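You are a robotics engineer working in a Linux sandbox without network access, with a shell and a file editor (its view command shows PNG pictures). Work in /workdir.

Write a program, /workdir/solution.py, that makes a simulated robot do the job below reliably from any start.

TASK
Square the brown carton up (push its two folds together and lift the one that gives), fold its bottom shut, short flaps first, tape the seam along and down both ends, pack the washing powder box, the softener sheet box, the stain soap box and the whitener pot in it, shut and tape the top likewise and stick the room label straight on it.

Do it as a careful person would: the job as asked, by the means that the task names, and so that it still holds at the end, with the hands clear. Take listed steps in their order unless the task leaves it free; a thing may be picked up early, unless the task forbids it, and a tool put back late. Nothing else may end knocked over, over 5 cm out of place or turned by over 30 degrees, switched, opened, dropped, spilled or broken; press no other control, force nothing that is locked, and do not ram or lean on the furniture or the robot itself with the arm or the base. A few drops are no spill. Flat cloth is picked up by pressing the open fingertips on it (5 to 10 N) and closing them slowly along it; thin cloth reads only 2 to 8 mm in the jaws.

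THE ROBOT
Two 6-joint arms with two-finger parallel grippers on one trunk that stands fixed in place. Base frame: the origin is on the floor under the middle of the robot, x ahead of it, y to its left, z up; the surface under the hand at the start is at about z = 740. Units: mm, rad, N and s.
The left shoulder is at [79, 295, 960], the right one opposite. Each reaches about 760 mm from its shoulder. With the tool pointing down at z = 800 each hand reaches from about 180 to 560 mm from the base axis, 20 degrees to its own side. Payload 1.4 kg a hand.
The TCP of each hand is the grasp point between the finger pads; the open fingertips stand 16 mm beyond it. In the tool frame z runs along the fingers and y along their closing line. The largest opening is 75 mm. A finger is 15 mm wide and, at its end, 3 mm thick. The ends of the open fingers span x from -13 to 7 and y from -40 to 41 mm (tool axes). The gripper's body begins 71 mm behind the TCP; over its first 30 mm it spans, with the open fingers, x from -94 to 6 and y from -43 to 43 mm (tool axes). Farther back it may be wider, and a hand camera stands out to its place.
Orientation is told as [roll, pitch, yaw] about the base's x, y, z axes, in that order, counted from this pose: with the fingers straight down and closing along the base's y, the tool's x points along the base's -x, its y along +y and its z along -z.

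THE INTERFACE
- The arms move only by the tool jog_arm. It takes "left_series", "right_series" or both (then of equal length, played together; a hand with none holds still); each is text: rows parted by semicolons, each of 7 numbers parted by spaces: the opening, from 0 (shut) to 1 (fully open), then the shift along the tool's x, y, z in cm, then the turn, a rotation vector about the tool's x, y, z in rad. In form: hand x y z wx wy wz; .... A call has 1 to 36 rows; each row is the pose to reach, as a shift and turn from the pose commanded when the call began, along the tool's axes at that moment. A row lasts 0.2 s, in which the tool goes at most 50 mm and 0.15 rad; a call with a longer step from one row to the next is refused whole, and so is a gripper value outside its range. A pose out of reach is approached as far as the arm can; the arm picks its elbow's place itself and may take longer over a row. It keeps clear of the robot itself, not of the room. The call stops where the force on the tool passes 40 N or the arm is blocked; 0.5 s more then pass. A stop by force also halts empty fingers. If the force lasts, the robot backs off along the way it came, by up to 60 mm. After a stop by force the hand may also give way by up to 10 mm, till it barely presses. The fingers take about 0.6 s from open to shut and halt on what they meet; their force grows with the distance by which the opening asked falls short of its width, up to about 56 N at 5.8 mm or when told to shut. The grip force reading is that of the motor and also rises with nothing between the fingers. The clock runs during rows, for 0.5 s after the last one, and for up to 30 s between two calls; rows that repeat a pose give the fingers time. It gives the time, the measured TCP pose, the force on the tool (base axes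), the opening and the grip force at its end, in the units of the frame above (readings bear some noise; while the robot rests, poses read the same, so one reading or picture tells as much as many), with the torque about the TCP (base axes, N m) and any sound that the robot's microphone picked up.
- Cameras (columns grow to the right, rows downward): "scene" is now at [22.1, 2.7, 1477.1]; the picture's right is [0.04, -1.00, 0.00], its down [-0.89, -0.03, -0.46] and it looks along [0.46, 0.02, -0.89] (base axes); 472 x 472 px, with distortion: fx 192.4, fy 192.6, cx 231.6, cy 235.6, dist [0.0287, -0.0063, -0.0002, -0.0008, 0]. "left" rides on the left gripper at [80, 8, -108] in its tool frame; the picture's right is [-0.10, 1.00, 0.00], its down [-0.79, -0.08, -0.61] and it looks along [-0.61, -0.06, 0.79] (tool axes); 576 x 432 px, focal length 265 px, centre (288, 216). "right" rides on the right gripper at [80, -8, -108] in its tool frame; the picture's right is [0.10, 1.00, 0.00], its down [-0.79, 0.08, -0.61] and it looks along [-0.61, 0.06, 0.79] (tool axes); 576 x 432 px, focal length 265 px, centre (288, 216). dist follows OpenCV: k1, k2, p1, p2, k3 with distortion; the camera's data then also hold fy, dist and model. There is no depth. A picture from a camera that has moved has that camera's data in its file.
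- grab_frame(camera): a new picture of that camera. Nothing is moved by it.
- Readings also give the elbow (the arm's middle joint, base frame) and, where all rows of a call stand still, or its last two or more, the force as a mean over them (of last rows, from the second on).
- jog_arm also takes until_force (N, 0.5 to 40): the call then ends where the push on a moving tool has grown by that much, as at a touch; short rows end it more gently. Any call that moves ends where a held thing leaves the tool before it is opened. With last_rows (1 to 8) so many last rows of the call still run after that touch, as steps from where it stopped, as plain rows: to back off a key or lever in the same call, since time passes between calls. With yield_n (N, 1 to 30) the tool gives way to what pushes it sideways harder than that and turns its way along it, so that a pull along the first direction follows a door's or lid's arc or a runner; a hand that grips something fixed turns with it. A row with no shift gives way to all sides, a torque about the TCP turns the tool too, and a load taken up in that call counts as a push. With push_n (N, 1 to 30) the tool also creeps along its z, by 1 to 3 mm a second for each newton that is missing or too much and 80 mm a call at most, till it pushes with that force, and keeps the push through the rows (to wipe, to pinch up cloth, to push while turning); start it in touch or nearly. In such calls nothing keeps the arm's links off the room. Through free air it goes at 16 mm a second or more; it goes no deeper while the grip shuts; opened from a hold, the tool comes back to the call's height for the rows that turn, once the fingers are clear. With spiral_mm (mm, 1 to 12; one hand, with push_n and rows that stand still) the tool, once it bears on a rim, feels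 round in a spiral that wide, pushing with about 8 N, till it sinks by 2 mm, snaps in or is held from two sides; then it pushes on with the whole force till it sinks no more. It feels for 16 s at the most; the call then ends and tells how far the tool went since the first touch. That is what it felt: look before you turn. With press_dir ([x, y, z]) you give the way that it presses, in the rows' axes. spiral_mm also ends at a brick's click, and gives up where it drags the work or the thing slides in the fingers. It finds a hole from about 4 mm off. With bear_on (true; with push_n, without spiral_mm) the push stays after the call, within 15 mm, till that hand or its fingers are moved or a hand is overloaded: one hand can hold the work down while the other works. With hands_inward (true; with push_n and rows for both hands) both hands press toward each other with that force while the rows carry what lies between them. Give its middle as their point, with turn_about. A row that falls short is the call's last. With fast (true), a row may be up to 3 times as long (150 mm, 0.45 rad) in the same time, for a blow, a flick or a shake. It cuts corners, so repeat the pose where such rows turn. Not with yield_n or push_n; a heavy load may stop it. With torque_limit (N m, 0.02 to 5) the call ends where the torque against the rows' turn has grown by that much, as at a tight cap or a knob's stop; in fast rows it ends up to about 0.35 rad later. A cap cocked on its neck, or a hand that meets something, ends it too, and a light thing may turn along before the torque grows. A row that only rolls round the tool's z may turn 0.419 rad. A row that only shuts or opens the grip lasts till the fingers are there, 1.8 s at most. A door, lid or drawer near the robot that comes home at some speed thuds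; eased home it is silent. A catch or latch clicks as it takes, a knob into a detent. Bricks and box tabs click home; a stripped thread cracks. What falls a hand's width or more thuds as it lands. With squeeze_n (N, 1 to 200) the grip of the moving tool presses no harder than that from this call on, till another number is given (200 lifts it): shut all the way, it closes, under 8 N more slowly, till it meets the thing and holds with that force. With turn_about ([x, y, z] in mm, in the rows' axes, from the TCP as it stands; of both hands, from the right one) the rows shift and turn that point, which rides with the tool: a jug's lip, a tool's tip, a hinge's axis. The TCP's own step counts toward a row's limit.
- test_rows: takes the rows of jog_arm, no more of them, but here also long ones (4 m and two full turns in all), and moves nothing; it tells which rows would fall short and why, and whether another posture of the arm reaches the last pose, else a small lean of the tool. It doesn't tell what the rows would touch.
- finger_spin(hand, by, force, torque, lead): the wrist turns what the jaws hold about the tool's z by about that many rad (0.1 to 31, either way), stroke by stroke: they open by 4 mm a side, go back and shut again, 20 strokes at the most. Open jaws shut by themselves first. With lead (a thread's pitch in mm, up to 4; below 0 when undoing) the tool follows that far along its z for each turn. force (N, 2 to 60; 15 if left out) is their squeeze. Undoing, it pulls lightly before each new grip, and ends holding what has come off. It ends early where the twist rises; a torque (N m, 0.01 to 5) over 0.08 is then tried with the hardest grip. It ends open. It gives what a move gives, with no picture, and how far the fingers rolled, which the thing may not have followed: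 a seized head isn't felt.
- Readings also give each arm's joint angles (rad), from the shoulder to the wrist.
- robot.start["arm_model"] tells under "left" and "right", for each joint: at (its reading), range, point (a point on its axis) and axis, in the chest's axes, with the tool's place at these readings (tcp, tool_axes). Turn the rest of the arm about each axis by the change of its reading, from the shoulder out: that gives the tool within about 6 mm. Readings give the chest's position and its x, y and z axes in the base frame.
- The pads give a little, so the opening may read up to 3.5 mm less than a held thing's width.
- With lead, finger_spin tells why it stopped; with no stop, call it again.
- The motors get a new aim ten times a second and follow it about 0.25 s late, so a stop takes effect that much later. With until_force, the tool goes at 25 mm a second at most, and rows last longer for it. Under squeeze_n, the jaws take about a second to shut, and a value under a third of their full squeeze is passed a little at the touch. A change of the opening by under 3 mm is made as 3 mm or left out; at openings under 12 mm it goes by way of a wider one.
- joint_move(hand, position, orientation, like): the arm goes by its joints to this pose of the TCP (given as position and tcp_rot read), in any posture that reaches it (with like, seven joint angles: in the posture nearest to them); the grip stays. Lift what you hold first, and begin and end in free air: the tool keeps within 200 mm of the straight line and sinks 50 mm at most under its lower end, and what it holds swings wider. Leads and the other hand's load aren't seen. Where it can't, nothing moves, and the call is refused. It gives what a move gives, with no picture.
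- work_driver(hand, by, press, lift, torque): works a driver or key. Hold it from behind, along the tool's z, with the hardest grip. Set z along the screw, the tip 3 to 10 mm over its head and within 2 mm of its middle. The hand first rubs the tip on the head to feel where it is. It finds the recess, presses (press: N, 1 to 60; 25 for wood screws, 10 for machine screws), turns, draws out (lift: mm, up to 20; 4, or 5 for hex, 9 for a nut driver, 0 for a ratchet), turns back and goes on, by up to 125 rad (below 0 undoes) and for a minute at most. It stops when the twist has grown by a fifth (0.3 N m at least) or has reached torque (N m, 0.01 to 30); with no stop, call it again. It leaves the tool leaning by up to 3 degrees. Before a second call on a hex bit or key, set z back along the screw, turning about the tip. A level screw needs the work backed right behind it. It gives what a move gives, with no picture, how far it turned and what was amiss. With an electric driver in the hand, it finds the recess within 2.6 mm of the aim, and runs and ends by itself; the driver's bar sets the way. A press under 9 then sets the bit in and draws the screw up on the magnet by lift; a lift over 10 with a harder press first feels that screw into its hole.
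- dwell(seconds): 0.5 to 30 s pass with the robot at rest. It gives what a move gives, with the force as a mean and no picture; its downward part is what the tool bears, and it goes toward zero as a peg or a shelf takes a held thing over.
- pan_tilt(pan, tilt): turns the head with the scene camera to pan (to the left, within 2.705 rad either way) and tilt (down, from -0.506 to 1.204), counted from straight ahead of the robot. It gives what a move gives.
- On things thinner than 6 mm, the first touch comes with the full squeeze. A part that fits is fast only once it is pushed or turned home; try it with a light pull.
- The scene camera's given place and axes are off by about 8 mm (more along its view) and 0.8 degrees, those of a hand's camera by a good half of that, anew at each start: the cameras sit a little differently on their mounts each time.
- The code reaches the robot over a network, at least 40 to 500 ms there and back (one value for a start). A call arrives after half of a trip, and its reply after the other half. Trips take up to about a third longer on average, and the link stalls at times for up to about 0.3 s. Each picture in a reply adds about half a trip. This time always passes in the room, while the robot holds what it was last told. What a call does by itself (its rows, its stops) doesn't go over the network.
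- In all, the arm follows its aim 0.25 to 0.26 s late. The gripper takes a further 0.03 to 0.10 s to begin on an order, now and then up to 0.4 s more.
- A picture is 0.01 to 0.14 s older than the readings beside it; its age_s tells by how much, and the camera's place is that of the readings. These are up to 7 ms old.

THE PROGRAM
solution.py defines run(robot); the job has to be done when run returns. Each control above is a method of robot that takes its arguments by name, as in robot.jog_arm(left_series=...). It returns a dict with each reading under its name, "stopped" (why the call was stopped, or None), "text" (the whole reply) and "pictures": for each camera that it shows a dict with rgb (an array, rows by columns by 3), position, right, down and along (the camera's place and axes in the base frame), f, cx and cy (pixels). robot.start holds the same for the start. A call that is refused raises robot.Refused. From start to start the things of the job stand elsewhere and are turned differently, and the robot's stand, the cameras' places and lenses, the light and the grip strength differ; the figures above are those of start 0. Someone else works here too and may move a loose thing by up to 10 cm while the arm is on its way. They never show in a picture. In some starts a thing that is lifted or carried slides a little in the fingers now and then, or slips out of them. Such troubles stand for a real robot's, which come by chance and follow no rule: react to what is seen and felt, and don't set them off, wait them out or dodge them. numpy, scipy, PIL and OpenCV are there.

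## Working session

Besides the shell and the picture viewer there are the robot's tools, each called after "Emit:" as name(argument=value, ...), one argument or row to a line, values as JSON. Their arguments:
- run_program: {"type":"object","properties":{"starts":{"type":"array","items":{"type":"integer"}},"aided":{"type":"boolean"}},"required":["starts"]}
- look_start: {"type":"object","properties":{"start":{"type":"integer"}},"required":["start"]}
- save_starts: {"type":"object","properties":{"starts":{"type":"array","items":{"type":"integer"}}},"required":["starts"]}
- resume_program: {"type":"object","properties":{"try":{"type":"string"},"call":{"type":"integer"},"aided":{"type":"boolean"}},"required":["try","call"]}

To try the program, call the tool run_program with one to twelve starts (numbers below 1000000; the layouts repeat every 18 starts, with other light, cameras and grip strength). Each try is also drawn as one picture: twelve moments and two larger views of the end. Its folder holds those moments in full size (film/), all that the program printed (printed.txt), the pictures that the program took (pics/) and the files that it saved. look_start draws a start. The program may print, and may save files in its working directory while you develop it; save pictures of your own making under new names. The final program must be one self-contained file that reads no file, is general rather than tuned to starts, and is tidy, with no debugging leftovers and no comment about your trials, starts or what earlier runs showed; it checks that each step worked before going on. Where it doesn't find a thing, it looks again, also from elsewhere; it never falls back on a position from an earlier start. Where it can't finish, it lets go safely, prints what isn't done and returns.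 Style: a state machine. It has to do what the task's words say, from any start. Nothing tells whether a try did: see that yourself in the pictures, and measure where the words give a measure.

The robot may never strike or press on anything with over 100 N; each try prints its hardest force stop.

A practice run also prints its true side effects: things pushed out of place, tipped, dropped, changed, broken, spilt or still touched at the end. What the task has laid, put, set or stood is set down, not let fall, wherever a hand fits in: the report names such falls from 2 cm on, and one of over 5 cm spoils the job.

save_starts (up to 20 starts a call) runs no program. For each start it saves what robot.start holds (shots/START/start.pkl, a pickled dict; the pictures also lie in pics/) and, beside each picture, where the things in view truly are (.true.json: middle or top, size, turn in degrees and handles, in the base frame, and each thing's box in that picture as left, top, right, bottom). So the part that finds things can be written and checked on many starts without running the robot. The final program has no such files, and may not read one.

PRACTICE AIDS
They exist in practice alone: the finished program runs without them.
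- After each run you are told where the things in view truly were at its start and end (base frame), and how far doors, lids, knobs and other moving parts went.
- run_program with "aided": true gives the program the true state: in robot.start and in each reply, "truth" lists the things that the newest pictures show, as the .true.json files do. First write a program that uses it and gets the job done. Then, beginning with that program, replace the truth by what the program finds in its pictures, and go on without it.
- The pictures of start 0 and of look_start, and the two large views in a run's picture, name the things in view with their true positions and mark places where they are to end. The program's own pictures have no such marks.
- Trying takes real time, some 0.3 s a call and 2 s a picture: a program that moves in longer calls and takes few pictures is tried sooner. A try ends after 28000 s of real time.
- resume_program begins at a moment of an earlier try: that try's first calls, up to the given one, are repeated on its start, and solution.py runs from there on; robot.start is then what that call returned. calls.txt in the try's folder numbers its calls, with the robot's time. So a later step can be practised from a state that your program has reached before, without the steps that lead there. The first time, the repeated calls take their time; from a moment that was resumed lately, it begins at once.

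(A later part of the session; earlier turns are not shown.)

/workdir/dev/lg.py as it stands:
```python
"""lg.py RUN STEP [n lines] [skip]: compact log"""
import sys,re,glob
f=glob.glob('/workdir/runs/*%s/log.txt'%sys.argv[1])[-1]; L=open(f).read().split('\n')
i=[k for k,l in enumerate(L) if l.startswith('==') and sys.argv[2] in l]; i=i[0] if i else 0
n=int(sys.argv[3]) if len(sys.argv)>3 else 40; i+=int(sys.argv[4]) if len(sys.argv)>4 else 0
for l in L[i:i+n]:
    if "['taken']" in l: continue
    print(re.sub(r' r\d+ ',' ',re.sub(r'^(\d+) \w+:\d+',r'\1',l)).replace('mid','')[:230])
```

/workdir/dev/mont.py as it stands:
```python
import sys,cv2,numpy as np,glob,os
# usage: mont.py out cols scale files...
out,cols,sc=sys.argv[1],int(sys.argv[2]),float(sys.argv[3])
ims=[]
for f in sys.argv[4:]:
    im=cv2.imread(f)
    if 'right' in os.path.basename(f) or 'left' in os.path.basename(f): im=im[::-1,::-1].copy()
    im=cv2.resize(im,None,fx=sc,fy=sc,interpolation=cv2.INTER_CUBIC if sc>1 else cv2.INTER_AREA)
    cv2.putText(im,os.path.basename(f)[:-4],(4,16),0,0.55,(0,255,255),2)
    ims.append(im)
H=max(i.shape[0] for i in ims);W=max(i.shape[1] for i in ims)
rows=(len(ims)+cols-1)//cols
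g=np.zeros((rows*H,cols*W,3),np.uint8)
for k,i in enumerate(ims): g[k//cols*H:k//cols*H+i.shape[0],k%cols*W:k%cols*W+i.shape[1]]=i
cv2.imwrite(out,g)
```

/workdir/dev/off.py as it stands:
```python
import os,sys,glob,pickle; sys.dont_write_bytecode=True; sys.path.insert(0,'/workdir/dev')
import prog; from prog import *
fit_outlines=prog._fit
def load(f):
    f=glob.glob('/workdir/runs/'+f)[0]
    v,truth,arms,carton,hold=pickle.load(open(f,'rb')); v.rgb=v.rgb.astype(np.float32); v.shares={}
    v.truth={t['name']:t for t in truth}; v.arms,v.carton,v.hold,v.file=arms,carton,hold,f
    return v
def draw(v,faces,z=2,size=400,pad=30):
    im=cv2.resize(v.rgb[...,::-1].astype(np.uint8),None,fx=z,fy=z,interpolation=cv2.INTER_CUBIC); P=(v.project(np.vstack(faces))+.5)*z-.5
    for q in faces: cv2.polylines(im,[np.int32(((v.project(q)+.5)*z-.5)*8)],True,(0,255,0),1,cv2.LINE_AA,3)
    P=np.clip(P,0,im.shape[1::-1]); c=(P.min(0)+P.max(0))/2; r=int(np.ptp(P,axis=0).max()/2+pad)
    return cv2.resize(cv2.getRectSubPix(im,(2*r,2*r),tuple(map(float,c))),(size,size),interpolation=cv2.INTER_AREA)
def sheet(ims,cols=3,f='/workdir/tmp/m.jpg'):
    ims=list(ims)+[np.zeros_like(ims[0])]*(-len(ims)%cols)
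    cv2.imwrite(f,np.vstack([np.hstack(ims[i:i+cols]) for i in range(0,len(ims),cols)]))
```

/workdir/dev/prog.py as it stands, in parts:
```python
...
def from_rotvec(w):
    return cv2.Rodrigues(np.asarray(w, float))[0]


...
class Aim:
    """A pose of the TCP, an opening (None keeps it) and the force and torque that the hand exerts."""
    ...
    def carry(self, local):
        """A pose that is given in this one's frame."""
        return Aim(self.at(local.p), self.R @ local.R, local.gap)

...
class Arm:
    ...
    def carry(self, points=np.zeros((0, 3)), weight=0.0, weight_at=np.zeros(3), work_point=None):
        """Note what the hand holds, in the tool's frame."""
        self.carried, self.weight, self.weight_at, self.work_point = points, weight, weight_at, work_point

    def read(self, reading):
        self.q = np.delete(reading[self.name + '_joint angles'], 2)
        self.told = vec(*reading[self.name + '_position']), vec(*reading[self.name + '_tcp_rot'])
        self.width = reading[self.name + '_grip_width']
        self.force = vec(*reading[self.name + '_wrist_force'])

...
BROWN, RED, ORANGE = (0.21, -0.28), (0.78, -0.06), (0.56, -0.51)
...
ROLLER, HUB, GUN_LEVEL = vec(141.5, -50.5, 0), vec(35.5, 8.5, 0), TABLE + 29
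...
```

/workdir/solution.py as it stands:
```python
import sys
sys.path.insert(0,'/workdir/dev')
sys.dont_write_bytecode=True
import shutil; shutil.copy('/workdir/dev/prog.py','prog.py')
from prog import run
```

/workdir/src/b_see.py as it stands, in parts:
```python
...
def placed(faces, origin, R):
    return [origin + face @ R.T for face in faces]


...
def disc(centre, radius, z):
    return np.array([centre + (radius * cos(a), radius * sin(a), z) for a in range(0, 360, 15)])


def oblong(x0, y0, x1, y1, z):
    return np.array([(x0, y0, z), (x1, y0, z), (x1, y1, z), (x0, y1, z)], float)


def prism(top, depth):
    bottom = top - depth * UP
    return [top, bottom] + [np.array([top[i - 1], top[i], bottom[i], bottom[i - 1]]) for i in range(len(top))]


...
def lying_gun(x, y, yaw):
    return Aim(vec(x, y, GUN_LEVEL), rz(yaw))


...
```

```bash
cd /workdir && python dev/lg.py 087_start4 take_gun 120 | sed 's/ t90//; s/ fBf=51 lBf=87 lw=89 rBf=91//; s/bBf=90 fBf=90//; s/ lw=89//; s/ rBf=91//'; python dev/mont.py tmp/m.jpg 3 0.8 $(ls runs/087_start4/pics/*.png | tail -6)
```

```text
== 142 take_gun clock 0
   fit see_gun:1290 [ 351.5 -445.5   -8.9] 88 / 120 F(402,21,864) R(286,-51,864) y177 bBf=51
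145 r[271,-450,831] e[-2,0,0] w75 F3 (397,-56,864) y177
   fit see_gun:1290 [ 350.8 -449.8   -7.7] 109 / 183 F(402,21,864) R(286,-51,864) y177 bBf=51
147 r[269,-455,783] e[-4,1,2] w60 F3 F(402,21,864) R(286,-51,864) y177 bBf=51
148 r[271,-456,758] e[-2,0,2] w60 F2 F(402,21,864) R(286,-51,864) y177 bBf=51
149 r[275,-459,756] e[0,-2,1] w60 F8 F(402,21,864) R(286,-51,864) y177 bBf=51
150 r[275,-459,756] e[1,-3,1] w22 F4 F(402,21,864) R(286,-51,864) y177 bBf=51
151 r[316,-514,756] e[-1,-1,0] w22 F6 F(402,21,864) R(286,-51,864) y177 bBf=51
152 r[318,-515,756] e[0,-2,0] w22 F6 F(402,21,864) R(286,-51,864) y177 bBf=51
153 r[320,-516,758] e[3,-1,1] w60 F5 F(402,21,864) R(286,-51,864) y177 bBf=51
154 r[317,-514,854] e[-1,1,-3] w60 F5 F(402,21,864) R(286,-51,864) y177 bBf=51
156 r[335,-490,821] e[0,0,1] w75 F2 F(402,21,864) R(286,-51,864) y177 bBf=51
   fit see_gun:1290 [ 351.8 -447.3   49.4] 170 / 297 F(402,21,864) R(286,-51,864) y177 bBf=51
158 r[334,-489,771] e[-2,2,0] w60 F3 F(402,21,864) R(286,-51,864) y177 bBf=51
159 r[334,-490,747] e[-3,2,1] w60 F3 F(402,21,864) R(286,-51,864) y177 bBf=51
160 r[338,-495,747] e[0,-2,2] w60 F6 F(402,21,864) R(286,-51,864) y177 bBf=51
161 r[336,-492,745] e[-1,-1,0] w60 F4 F(402,21,864) R(286,-51,864) y177 bBf=51
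162 r[336,-492,745] e[-1,-2,0] w22 F5 F(402,21,864) R(286,-51,864) y177 bBf=51
   fit see_hold:1349 [ 0.1 -0.8  2.6 -1.6  2.   0.6] 109 / 222 F(402,21,864) R(286,-51,864) y177 bBf=51
164 G[111,-312,-42] b114 w22 f[0,0,0] true[111,-322,-43] rot[1,-1,-2] F(402,21,864) R(286,-51,864) y177 bBf=51
== 164 tape_seam clock 316
166 G[45,-3,67] b70 w22 f[0,0,2] true[37,-3,66] rot[3,-1,-1] F(402,21,864) R(286,-51,864) y177 bBf=51
   fit see_hold:1349 [-0.2 -0.9  3.8 -0.   1.   0.4] 92 / 150 F(402,21,864) R(286,-51,864) y177 bBf=51
168 G[45,-3,68] b69 w22 f[0,0,0] true[35,-5,67] rot[2,-3,-2] F(402,21,864) R(286,-51,864) y177 bBf=51
169 G[48,-1,76] b69 w22 f[0,1,-1] true[37,-4,75] rot[2,-3,-2] F(402,21,864) R(286,-51,864) y177 bBf=51
   fit sight_gun:1394 [-2.3 13.6 -4.2] 18 / 67 F(402,21,864) R(286,-51,864) y177 bBf=51
172 l[317,-42,992] e[-2,2,-3] w60 F10 F(402,21,864) R(286,-51,864) y177 bBf=51
173 l[317,-41,958] e[-2,3,-2] w60 F7 F(402,21,864) R(286,-51,864) y177 bBf=52
174 l[316,-45,942] e[-5,1,-4] w56 F7 F(401,21,864) R(286,-51,864) y178 bBf=62 fBf=63 lBf=88
175 l[315,-42,923] e[-7,3,-9] w43 F10 F(401,20,864) R(286,-52,864) y178 bBf=84 fBf=83 lBf=89
176 l[313,-45,914] e[-12,2,-2] w37 F21 F(401,19,864) R(286,-54,864) y178  lBf=90
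177 l[314,-46,914] e[-14,0,-3] w37 F18 F(401,16,864) R(285,-56,864) y178  lBf=90
178 G[140,-7,-27] b81 w22 f[0,1,0] true[131,-9,-25] rot[3,-2,-2] F(401,16,864) R(285,-56,864) y178  lBf=90
179 G[141,-6,-53] b86 w22 f[0,1,0] true[133,-10,-51] rot[0,-2,-2] F(401,16,864) R(285,-56,864) y178  lBf=90
180 G[136,-2,-48] b87 w22 f[0,1,-1] true[128,-6,-45] rot[1,-3,-2] F(401,16,864) R(285,-56,864) y178  lBf=90
181 G[131,0,-68] b88 w22 f[-4,0,1] true[128,-6,-66] rot[1,-2,-1] l[316,-45,914] e[-13,1,-2] w37 F19 F(401,16,864) R(285,-56,864) y178  lBf=90
  # 182 ['heard: rip']
182 G[124,4,-50] b88 w22 f[-8,0,2] true[127,-1,-48] rot[1,-3,0] l[322,-46,915] e[-6,0,-1] w38 F18 F(401,16,864) R(285,-56,864) y178  lBf=90
183 G[122,3,-48] b88 w22 f[-8,-1,3] true[127,-2,-47] rot[1,-3,1] l[327,-47,915] e[-1,-1,-1] w38 F18 F(401,16,864) R(285,-56,864) y178  lBf=90
  # 184 ['heard: rip']
184 G[121,1,-34] b87 w22 f[-8,-1,3] true[125,-3,-32] rot[1,-3,0] l[328,-47,915] e[0,-1,-1] w38 F17 F(401,16,864) R(285,-56,864) y178  lBf=90
  # 185 ['heard: rip']
185 G[122,1,-18] b86 w22 f[-8,-1,2] true[126,0,-16] rot[5,-2,0] l[328,-47,915] e[0,-1,-2] w38 F16 F(401,16,864) R(285,-56,864) y178  lBf=90
186 G[122,1,-7] b85 w22 f[-8,-1,2] true[125,-2,-6] rot[4,-2,0] l[328,-47,915] e[0,-1,-2] w38 F17 F(401,16,864) R(285,-56,864) y178  lBf=90
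  # 187 ['heard: rip, snap, rip']
187 G[99,4,12] b87 w22 f[1,0,-1] true[92,2,10] rot[-1,-1,-2] l[335,-48,914] e[6,-2,-3] w38 F18 F(410,18,864) R(295,-56,864) y178  lBf=90
188 G[115,-3,13] b81 w22 f[1,0,-1] true[107,-3,11] rot[2,-1,-2] l[334,-47,913] e[5,-1,-3] w38 F18 F(410,18,864) R(295,-56,864) y178  lBf=90
189 G[116,-1,14] b78 w22 f[0,0,1] true[109,0,11] rot[2,0,-2] l[334,-47,913] e[5,-1,-3] w38 F18 F(410,18,864) R(295,-56,864) y178  lBf=90
190 G[102,-2,13] b76 w22 f[0,0,-1] true[94,-1,11] rot[3,0,-2] l[334,-47,913] e[5,-1,-3] w38 F18 F(410,18,864) R(295,-56,864) y178  lBf=90
  # 191 ['heard: rip']
191 G[101,-3,12] b77 w22 f[0,0,-7] true[94,0,10] rot[3,0,-2] F(410,18,864) R(295,-56,864) y178  lBf=90
192 G[97,-1,12] b74 w22 f[0,0,-8] true[92,0,10] rot[2,0,-1] F(410,18,864) R(295,-55,864) y178  lBf=90
  # 193 ['heard: rip']
193 G[74,0,12] b73 w22 f[-1,0,-7] true[67,1,10] rot[3,0,-2] F(410,18,864) R(295,-55,864) y178  lBf=90
  # 194 ['heard: rip']
194 G[51,-1,13] b73 w22 f[-1,0,-7] true[45,2,10] rot[3,0,-1] F(410,18,864) R(295,-55,864) y178  lBf=90
195 l[321,-40,945] e[2,4,-5] w38 F6 F(410,19,864) R(295,-55,864) y178  lBf=90
196 l[321,147,961] e[1,1,1] w38 F6 F(410,19,864) R(295,-55,864) y178  lBf=90
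  # 197 ['heard: rip']
197 G[17,1,13] b69 w22 f[0,0,-8] true[12,3,11] rot[1,0,-1] F(410,19,864) R(295,-55,864) y178  lBf=90
  # 198 ['heard: rip']
198 G[2,0,14] b63 w22 f[0,0,-7] true[-2,2,11] rot[2,0,-1] F(410,19,864) R(295,-55,864) y178  lBf=90
199 G[-22,0,13] b58 w22 f[-1,0,-7] true[-26,2,10] rot[1,0,-1] F(410,19,864) R(295,-55,864) y178  lBf=90
  # 200 ['heard: rip']
200 G[-49,1,14] b53 w22 f[0,-1,-7] true[-52,5,10] rot[3,0,-1] F(410,19,864) R(295,-55,864) y178  lBf=90
201 G[-72,2,15] b48 w22 f[-1,-2,-6] true[-73,6,11] rot[2,0,0] F(410,19,864) R(295,-55,864) y178  lBf=90
   fit sight_gun:1394 [ 0.9  5.8 -4.2] 30 / 69 F(410,19,864) R(295,-55,864) y178 
204 l[466,-57,967] e[-1,-1,2] w1 F12 F(410,19,864) R(295,-55,864) y178 
205 l[461,-54,923] e[-6,2,-7] w1 F10 F(410,19,864) R(295,-55,864) y178 
206 l[459,-52,912] e[-11,5,-8] w1 F20 F(410,19,864) R(295,-55,864) y178 
207 l[459,-54,911] e[-15,6,-8] w1 F17 F(410,19,864) R(295,-55,864) y178 
  # 208 ['heard: rip']
208 G[-88,-1,15] b45 w22 f[-3,-2,-5] true[-90,-1,11] rot[2,0,-1] F(410,19,864) R(295,-55,864) y178 
209 G[-124,-22,-30] b49 w22 f[-2,-2,-1] true[-127,-27,-38] rot[1,-1,-1] F(410,19,864) R(295,-55,864) y178 
  # 210 ['heard: snap']
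210 G[-113,-2,-19] b47 w22 f[2,1,1] true[-117,-6,-27] rot[2,-1,-1] F(411,19,864) R(296,-54,864) y178 
211 G[-110,15,8] b43 w22 f[0,-1,1] true[-114,11,0] rot[1,0,0] F(411,19,864) R(296,-54,864) y178 
212 G[-120,9,13] b41 w22 f[-2,-2,3] true[-123,6,6] rot[2,-1,-1] F(411,19,864) R(296,-54,864) y178 
213 G[-124,-4,-14] b39 w22 f[-1,-1,3] true[-125,-7,-20] rot[1,0,0] F(411,19,864) R(296,-54,864) y178 
214 G[-114,-4,-5] b37 w22 f[1,0,2] true[-116,-7,-12] rot[1,0,0] l[457,-54,909] e[-18,5,-10] w1 F20 F(411,18,864) R(296,-55,864) y178 
  # 215 ['heard: rip']
215 G[-111,-3,-7] b35 w22 f[4,-2,3] true[-116,-4,-15] rot[1,0,-1] l[454,-56,909] e[-20,3,-11] w1 F18 F(411,18,864) R(296,-55,864) y178 
  # 216 ['heard: rip']
216 G[-111,0,-18] b35 w22 f[5,-1,2] true[-115,-1,-26] rot[0,0,-1] l[455,-56,910] e[-20,3,-10] w1 F20 F(411,18,864) R(296,-55,864) y178 
217 G[-112,1,-32] b35 w22 f[6,0,1] true[-115,0,-40] rot[1,0,-1] l[455,-56,910] e[-20,3,-10] w1 F20 F(411,18,864) R(296,-55,864) y178 
  # 218 ['heard: rip']
218 G[-112,0,-45] b35 w22 f[7,0,0] true[-116,-1,-54] rot[1,0,-1] l[454,-56,910] e[-20,3,-10] w1 F20 F(411,18,864) R(296,-55,864) y178 
219 G[-112,0,-57] b35 w22 f[8,1,0] true[-115,-1,-64] rot[1,0,-1] l[454,-56,910] e[-20,3,-10] w1 F20 F(411,18,864) R(296,-55,864) y178 
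220 G[-109,3,-56] b42 w22 f[7,0,-1] true[-117,-1,-66] rot[1,0,-2] l[454,-56,909] e[-21,3,-10] w1 F20 F(411,18,864) R(296,-56,864) y178 
  # 221 ['heard: snap']
221 G[-108,5,-55] b48 w22 f[6,-1,0] true[-117,1,-66] rot[1,-1,-2] l[454,-56,909] e[-21,3,-10] w1 F19 F(411,18,864) R(296,-55,864) y178 
222 G[-108,13,-48] b54 w22 f[6,-2,1] true[-122,9,-59] rot[1,-1,-3] l[454,-56,909] e[-21,3,-10] w1 F21 F(411,18,864) R(296,-55,864) y178 
223 G[-107,18,-42] b60 w22 f[8,-2,-1] true[-124,12,-53] rot[2,-1,-4] l[454,-56,909] e[-21,3,-10] w1 F19 F(411,18,864) R(296,-55,864) y178 
224 G[-119,4,-56] b61 w22 f[4,1,-5] true[-131,-3,-64] rot[1,-1,-2] l[459,-55,912] e[-16,4,-7] w1 F11 F(411,18,864) R(296,-55,864) y178 
225 G[-143,-15,-74] b60 w22 f[1,0,-1] true[-149,-24,-83] rot[3,-2,-2] l[460,-55,912] e[-14,5,-7] w1 F14 F(411,18,864) R(296,-55,864) y178 
226 G[-146,-1,34] b71 w22 f[0,-1,1] true[-155,-10,26] rot[2,-2,-2] F(411,18,864) R(296,-55,864) y178 
228 l[466,-60,982] e[-1,-4,7] w1 F11 F(411,18,864) R(296,-55,864) y178 
230 l[187,66,1005] e[0,0,-2] w75 F4 F(411,18,864) R(296,-55,864) y178 
```

View /workdir/tmp/m.jpg

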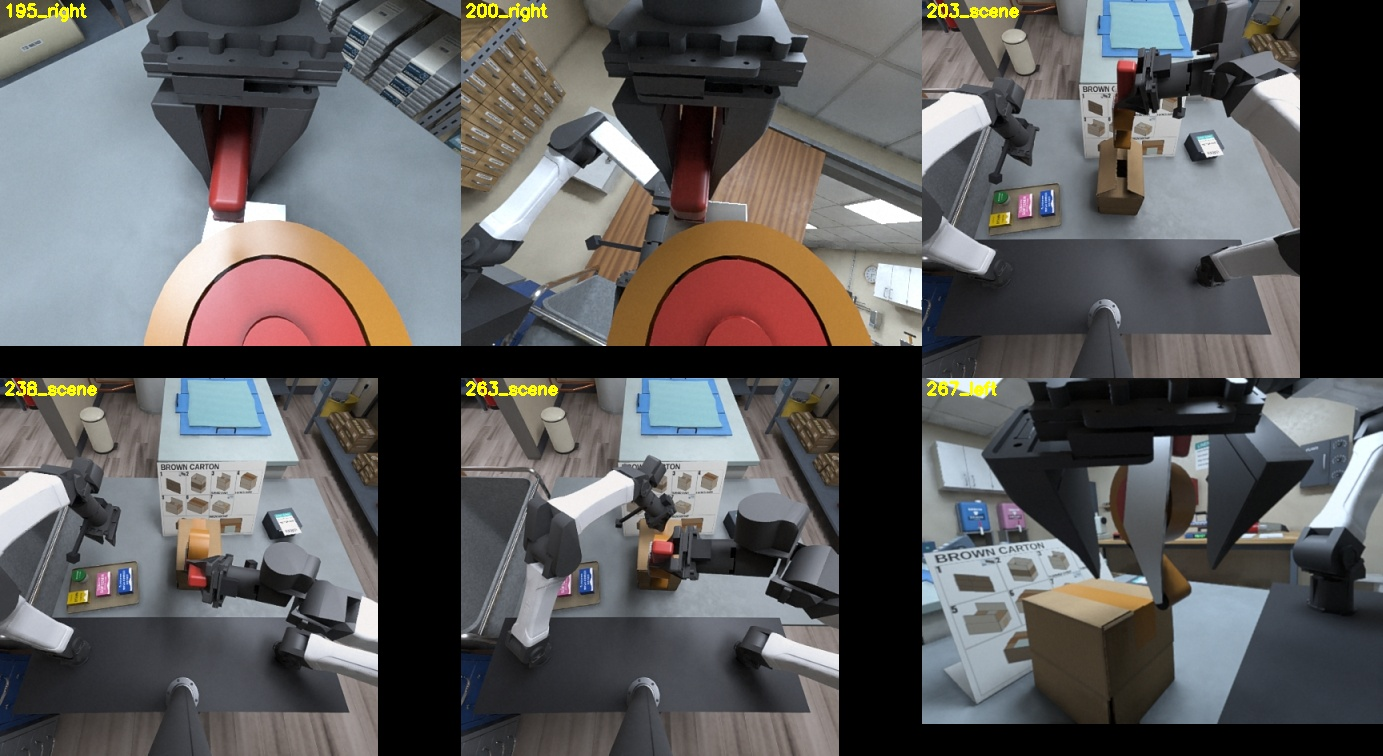

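```bash
cd /workdir && cat runs/068_start0/printed.txt | cut -c1-125 | head -50; grep -n "go(\|servo\|path" runs/068_start0/solution.py | cut -c1-300; python - <<'E'
import cv2
im=cv2.imread('/workdir/runs/087_start4/pics/267_left.png')[::-1,::-1]
cv2.imwrite('/workdir/tmp/m.jpg',cv2.resize(im[200:420,110:350],None,fx=3,fy=3,interpolation=cv2.INTER_CUBIC))
E
```

```text
207 (150, -20, 50, 72) [164.7  -6.3  78.4] 66 [-3.8 -1.3 -5.2]    207  C[432.0, 39.0, 864.0] y175.0 t90 bBf=90.3 fBf=90.3 rBf
208 (150, 0, 20, 78) [144.6  -4.   13.8] 77 [-6.9 -1.5 -6.9]    208  C[432.0, 39.0, 864.0] y175.0 t90 bBf=90.3 fBf=90.3 rBf=9
209 (150, 0, -20, 85) [124.2 -13.7 -31. ] 84 [ 4.8  0.4 -0.5]    209  C[432.0, 38.0, 864.0] y175.0 t90 bBf=90.3 fBf=90.3 rBf=
210 (145, 0, -50, 85) [125.7 -13.1 -65.8] 86 [ 5.5 -0.4 -0.2]    210  C[432.0, 38.0, 864.0] y175.0 t90 bBf=90.3 fBf=90.3 rBf=
211 (145, 0, -50, 85) [ 118.   -31.1 -140.2] 89 [ 2.3  0.9 -2.3]    211  C[432.0, 38.0, 864.0] y175.0 t90 bBf=90.3 fBf=90.3 r
212 (145, 0, -50, 85) [ 107.8  -27.7 -161.9] 92 [-12.   -1.4  -3.6]    212  C[432.0, 38.0, 864.0] y175.0 t90 bBf=90.3 fBf=90.
213 (133, 0, -50, 85) [ 107.7  -30.6 -161.6] 93 [19.3  0.   1.7]    213  C[432.0, 38.0, 864.0] y175.0 t90 bBf=90.3 fBf=90.3 r
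214 (126, 0, -50, 85) [ 111.    -1.7 -121.5] 92 [-4.3 -3.3 -9.4]    214  C[423.0, 42.0, 864.0] y177.0 t90 bBf=90.3 fBf=90.3 r
215 (126, 0, -50, 85) [  96.   -15.5 -117.8] 94 [21.9  2.7 -7.9]    215  C[409.0, 37.0, 864.0] y175.0 t90 bBf=90.3 fBf=90.3 r
  # 216 ['heard: rip']
216 (126, 0, -35, 85) [102.   -1.6 -36.4] 90 [ 8.4  0.2 -8.8]    216  C[409.0, 37.0, 864.0] y175.0 t90 bBf=90.3 fBf=90.3 rBf=
217 (126, 0, -20, 85) [101.2 -12.8 -27.7] 86 [23.7  1.7 -0.3]    217  C[409.0, 37.0, 864.0] y175.0 t90 bBf=90.3 fBf=90.3 rBf=
  # 218 ['heard: rip']
218 (126, 0, -5, 82) [103.3 -14.6 -57.8] 87 [ 7.7 -1.6 -3.2]    218  C[409.0, 37.0, 864.0] y175.0 t90 bBf=90.3 fBf=90.3 rBf=9
219 (123, 0, 8, 80) [101.8 -15.1 -93.6] 91 [ 1.1 -2.6 -6.5]    219  C[409.0, 37.0, 864.0] y175.0 t90 bBf=90.3 fBf=90.3 rBf=90
220 (112, 0, 12, 76) [102.6  -5.7 -75. ] 88 [ 8.6 -1.2 -8.3]    220  C[409.0, 37.0, 864.0] y176.0 t90 bBf=90.3 fBf=90.3 rBf=9
  # 221 ['heard: snap, rip']
221 (95, 0, 12, 74) [-25.4 -10.3  10.9] 95 [3.  0.3 0.1]    221  C[409.0, 37.0, 864.0] y176.0 t90 bBf=90.3 fBf=90.3 rBf=90 rw
  # 222 ['heard: snap, rip']
222 (70, 0, 12, 72) [-21.    6.1  10.8] 88 [6.9 0.2 5. ]    222  C[409.0, 37.0, 864.0] y176.0 t90 bBf=90.3 fBf=90.3 rBf=90 rw
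  # 223 ['heard: rip']
223 (45, 0, 12, 72) [30.3  1.5 10.4] 76 [6.8 0.1 4.3]    223  C[409.0, 37.0, 864.0] y176.0 t90 bBf=90.3 fBf=90.3 rBf=90 rw=87
1:import sys; sys.path.insert(0,'/workdir/dev')
9:    g.go([(150,-20,50,72),(150,0,20,78),(150,0,-20,85),(145,0,-50,85)],rep=2)
10:    g.go([(133,0,-50,85),(126,0,-50,85,-3,0),(126,0,-50,85,-6,0),(126,0,-35,85,-6,0),(126,0,-20,85,-6,0),(126,0,-5,82,-6,0),(123,0,8,80,-4,-3),(112,0,12,76,-1,-6),(95,0,12,74,0,-6),(70,0,12,72,0,-6),(45,0,12,72,0,-6)])
```

View /workdir/tmp/m.jpg

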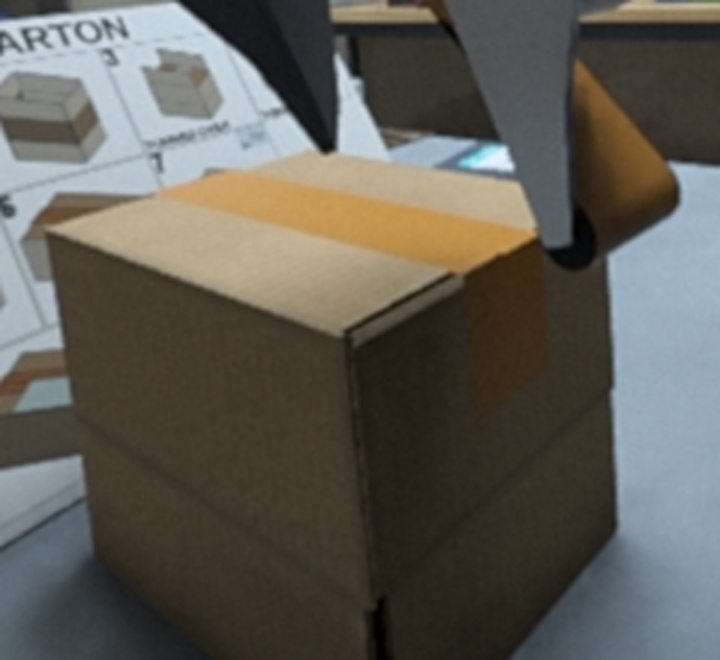

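```bash
cd /workdir && ls runs/087_start4/view* && cat > tmp/g4.py <<'E'
exec(open('/workdir/dev/off.py').read())
V=[load('087_start4/view_%s*'%k) for k in ('146','157','163','167')]
G0=[]
for v in V:
    t=v.truth['red tape gun']
    if v.hold is None or t['tilt']==0: G0.append(lying_gun(*t['centre'][:2],t['yaw']))
    else: G0.append(v.arms['right'].carry(v.hold))
def faces(d):
    return {RED:[disc(HUB+(d[9],d[10],0),d[0],d[1])]+prism(oblong(d[2],-17-d[4],d[3],-17+d[4],d[5]),2*d[5]),ORANGE:prism(disc(HUB+(d[9],d[10],0),d[6],d[7]),d[7]+d[8])}
def scene(x):
    F=faces(x[:11]); o=[]
    for v,g,e in zip(V,G0,x[11:].reshape(-1,6)):
        g=g.carry(Aim(e[:3],from_rotvec(np.radians(e[3:])))); o+=[(v,placed(f,g.p,g.R),c) for c,f in F.items()]
    return o
x0=np.r_[38,25,-153,-28,11,15,54,24,24,0,0,np.zeros(24)]
f=fit_outlines(scene,x0,np.r_[2,3,2,5,2,4,.3,1,1,2,2,[5,5,2,1,1,2]*4],(20,12,8,5,3,3))
print(f.x[:11],f.x[11:].reshape(-1,6),f.matched,f.expected)
S=scene(f.x); sheet([draw(V[i],S[2*i][1]+S[2*i+1][1][:2],size=480) for i in range(4)],2)
E
python tmp/g4.py
```

```text
runs/087_start4/view_144_scene.pkl
runs/087_start4/view_146_right.pkl
runs/087_start4/view_157_right.pkl
runs/087_start4/view_163_right.pkl
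runs/087_start4/view_167_right.pkl
runs/087_start4/view_170_scene.pkl
runs/087_start4/view_203_scene.pkl
runs/087_start4/view_227_scene.pkl
runs/087_start4/view_231_left.pkl
[  36.9   22.9 -152.3  -27.2   10.5   18.3   54.    23.3   24.3    0.1    0.5] [[ 2.   2.2  1.1 -0.2  0.1  1.2]
 [ 2.5  0.1 -0.9  0.5 -1.3  1. ]
 [ 2.1 -0.1 -0.4  0.4  2.2  2.6]
 [-0.5  1.2 -0.  -0.5 -1.  -0.6]] 599 861
```

View /workdir/tmp/m.jpg

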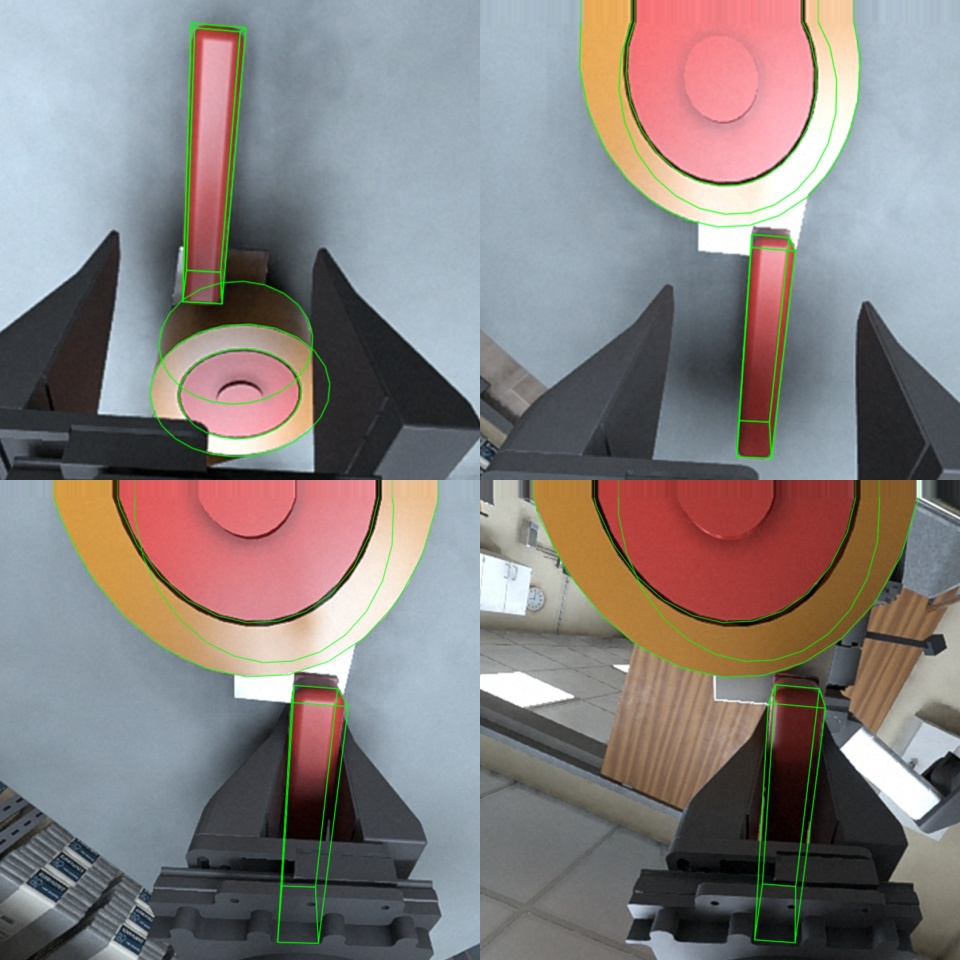

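```bash
cd /workdir && grep -n -A8 "^def clamp" dev/lib.py; cat runs/057_start0/solution.py | tail -12 | cut -c1-250; cut -c1-130 runs/057_start0/printed.txt | tail -24
```

```text
187:def clamp(h,c,Rc,kap=35,half=78):
188-    s=SIDE[h]; k=np.radians(kap)
189-    z=V(0,-s*np.cos(k),-np.sin(k)); x=V(0,-s*np.sin(k),np.cos(k))
190-    return tip(c+Rc@V(0,s*half,0),Rc@frame(z,x))
191-def both(c,Rc,f=0,half=78,g=0.8,kap=35,**k):
192-    w=dict(k)
193-    for h in SIDE:
194-        p=clamp(h,c,Rc,kap,half); w[h]=(*(load(h,p,Rc@V(0,-SIDE[h]*f,0)) if f else p),g)
195-    return w
    gc,yaw=gunpose(b,(310,-430,38))
    G=grip(15,ug=-55,flip=-1); P=(gc+rz(yaw)@G[0],rz(yaw)@G[1])
    b.jm('right',P[0]+140*Z,P[1])
    b.path([dict(right=(*P,1),step=25)],hold=1); b.settle(right=P)
    b.path([dict(right=(None,None,0))],hold=3); b.show(hands=['right']); b.gun=G; b.strict=False
    b.path([dict(right=(P[0]+170*Z,P[1]),step=10)],hold=2); b.show(hands=['right'])
    def H(x,y,z,be): return gload(hand(c+rz(psi)@V(x,y,52+z),gunR(psi,be),G),G,W=4)
    b.path(jline('right',b.cmd['right'],H(60,-170,60,70),lift=60),hold=2); b.show(hands=['right']); gunpose(b,(0,0,0))
    def L(y,z,f=0): return dict(left=(*tip(c+rz(psi)@V(-20,y,52+z),aim(-70+psi,8,0),(7,0,16)),.02,V(0,0,-f)))
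    b.path([{'left':L(-28,75)['left'][:3]}]); b.obs=()
    say=lambda E:(print(*E,end=''),b.carton())
    b.servo([L(-28,50),L(-28,30,5),L(-28,12,8),L(-28,2,10)],rep=2,say=say); b.show(); b.pic('left'); b.pic('scene')
[377.5 -32.  864. ] 28.225333546060796
    152  C[343.0, 44.0, 864.0] y-150.0 t90 bBf=52.3 fBf=52.5 lBf=90 rBf=88.8 rw=87.4
    153  C[437.0, 38.0, 864.0] y171.0 t90 bBf=52.3 fBf=52.5 lBf=90 rBf=88.8 rw=87.4
    154  C[437.0, 38.0, 864.0] y171.0 t90 bBf=52.3 fBf=52.5 lBf=90 rBf=88.8 rw=87.4
[421.  -37.5 864. ] -11.965128837748836
   gun [304.0, -447.0, 769.0] 26.0 0
165  r p [ 268.4 -485.6  762.9] err [ 2.4 -5.4  6.6] rerr [-0.8 -0.7 -0.1] F [-1.7 -0.2  5.4] w 21.8 55.6
  # 166 ['stopped in row 13 (right hand): the held thing left the tool; the commanded pose is now the measured one']
167  r p [ 263.8 -483.2  922.2] err [-0.1  2.3 -9.1] rerr [ 0.8  1.4 -0.3] F [ 0.8  0.1 -3.7] w 0.0 43.2
169  r p [ 416.7 -201.3 1184.4] err [ 4.3 -3.4 -6.1] rerr [-0.6  2.2 -1.4] F [ 5.1 -5.3  5.1] w 0.0 43.2
Traceback (most recent call last):
  File "solution.py", line 23, in run
    b.path(jline('right',b.cmd['right'],H(60,-170,60,70),lift=60),hold=2); b.show(hands=['right']); gunpose(b,(0,0,0))
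                                                                                                    ~~~~~~~^^^^^^^^^^^
  File "/workdir/dev/gun.py", line 24, in gunpose
    t=b.T('red tape gun'); print('   gun',t['centre'],t['yaw'],t['tilt']); return V(*t['centre']),t['yaw']
                                          ~^^^^^^^^^^
TypeError: 'NoneType' object is not subscriptable
```

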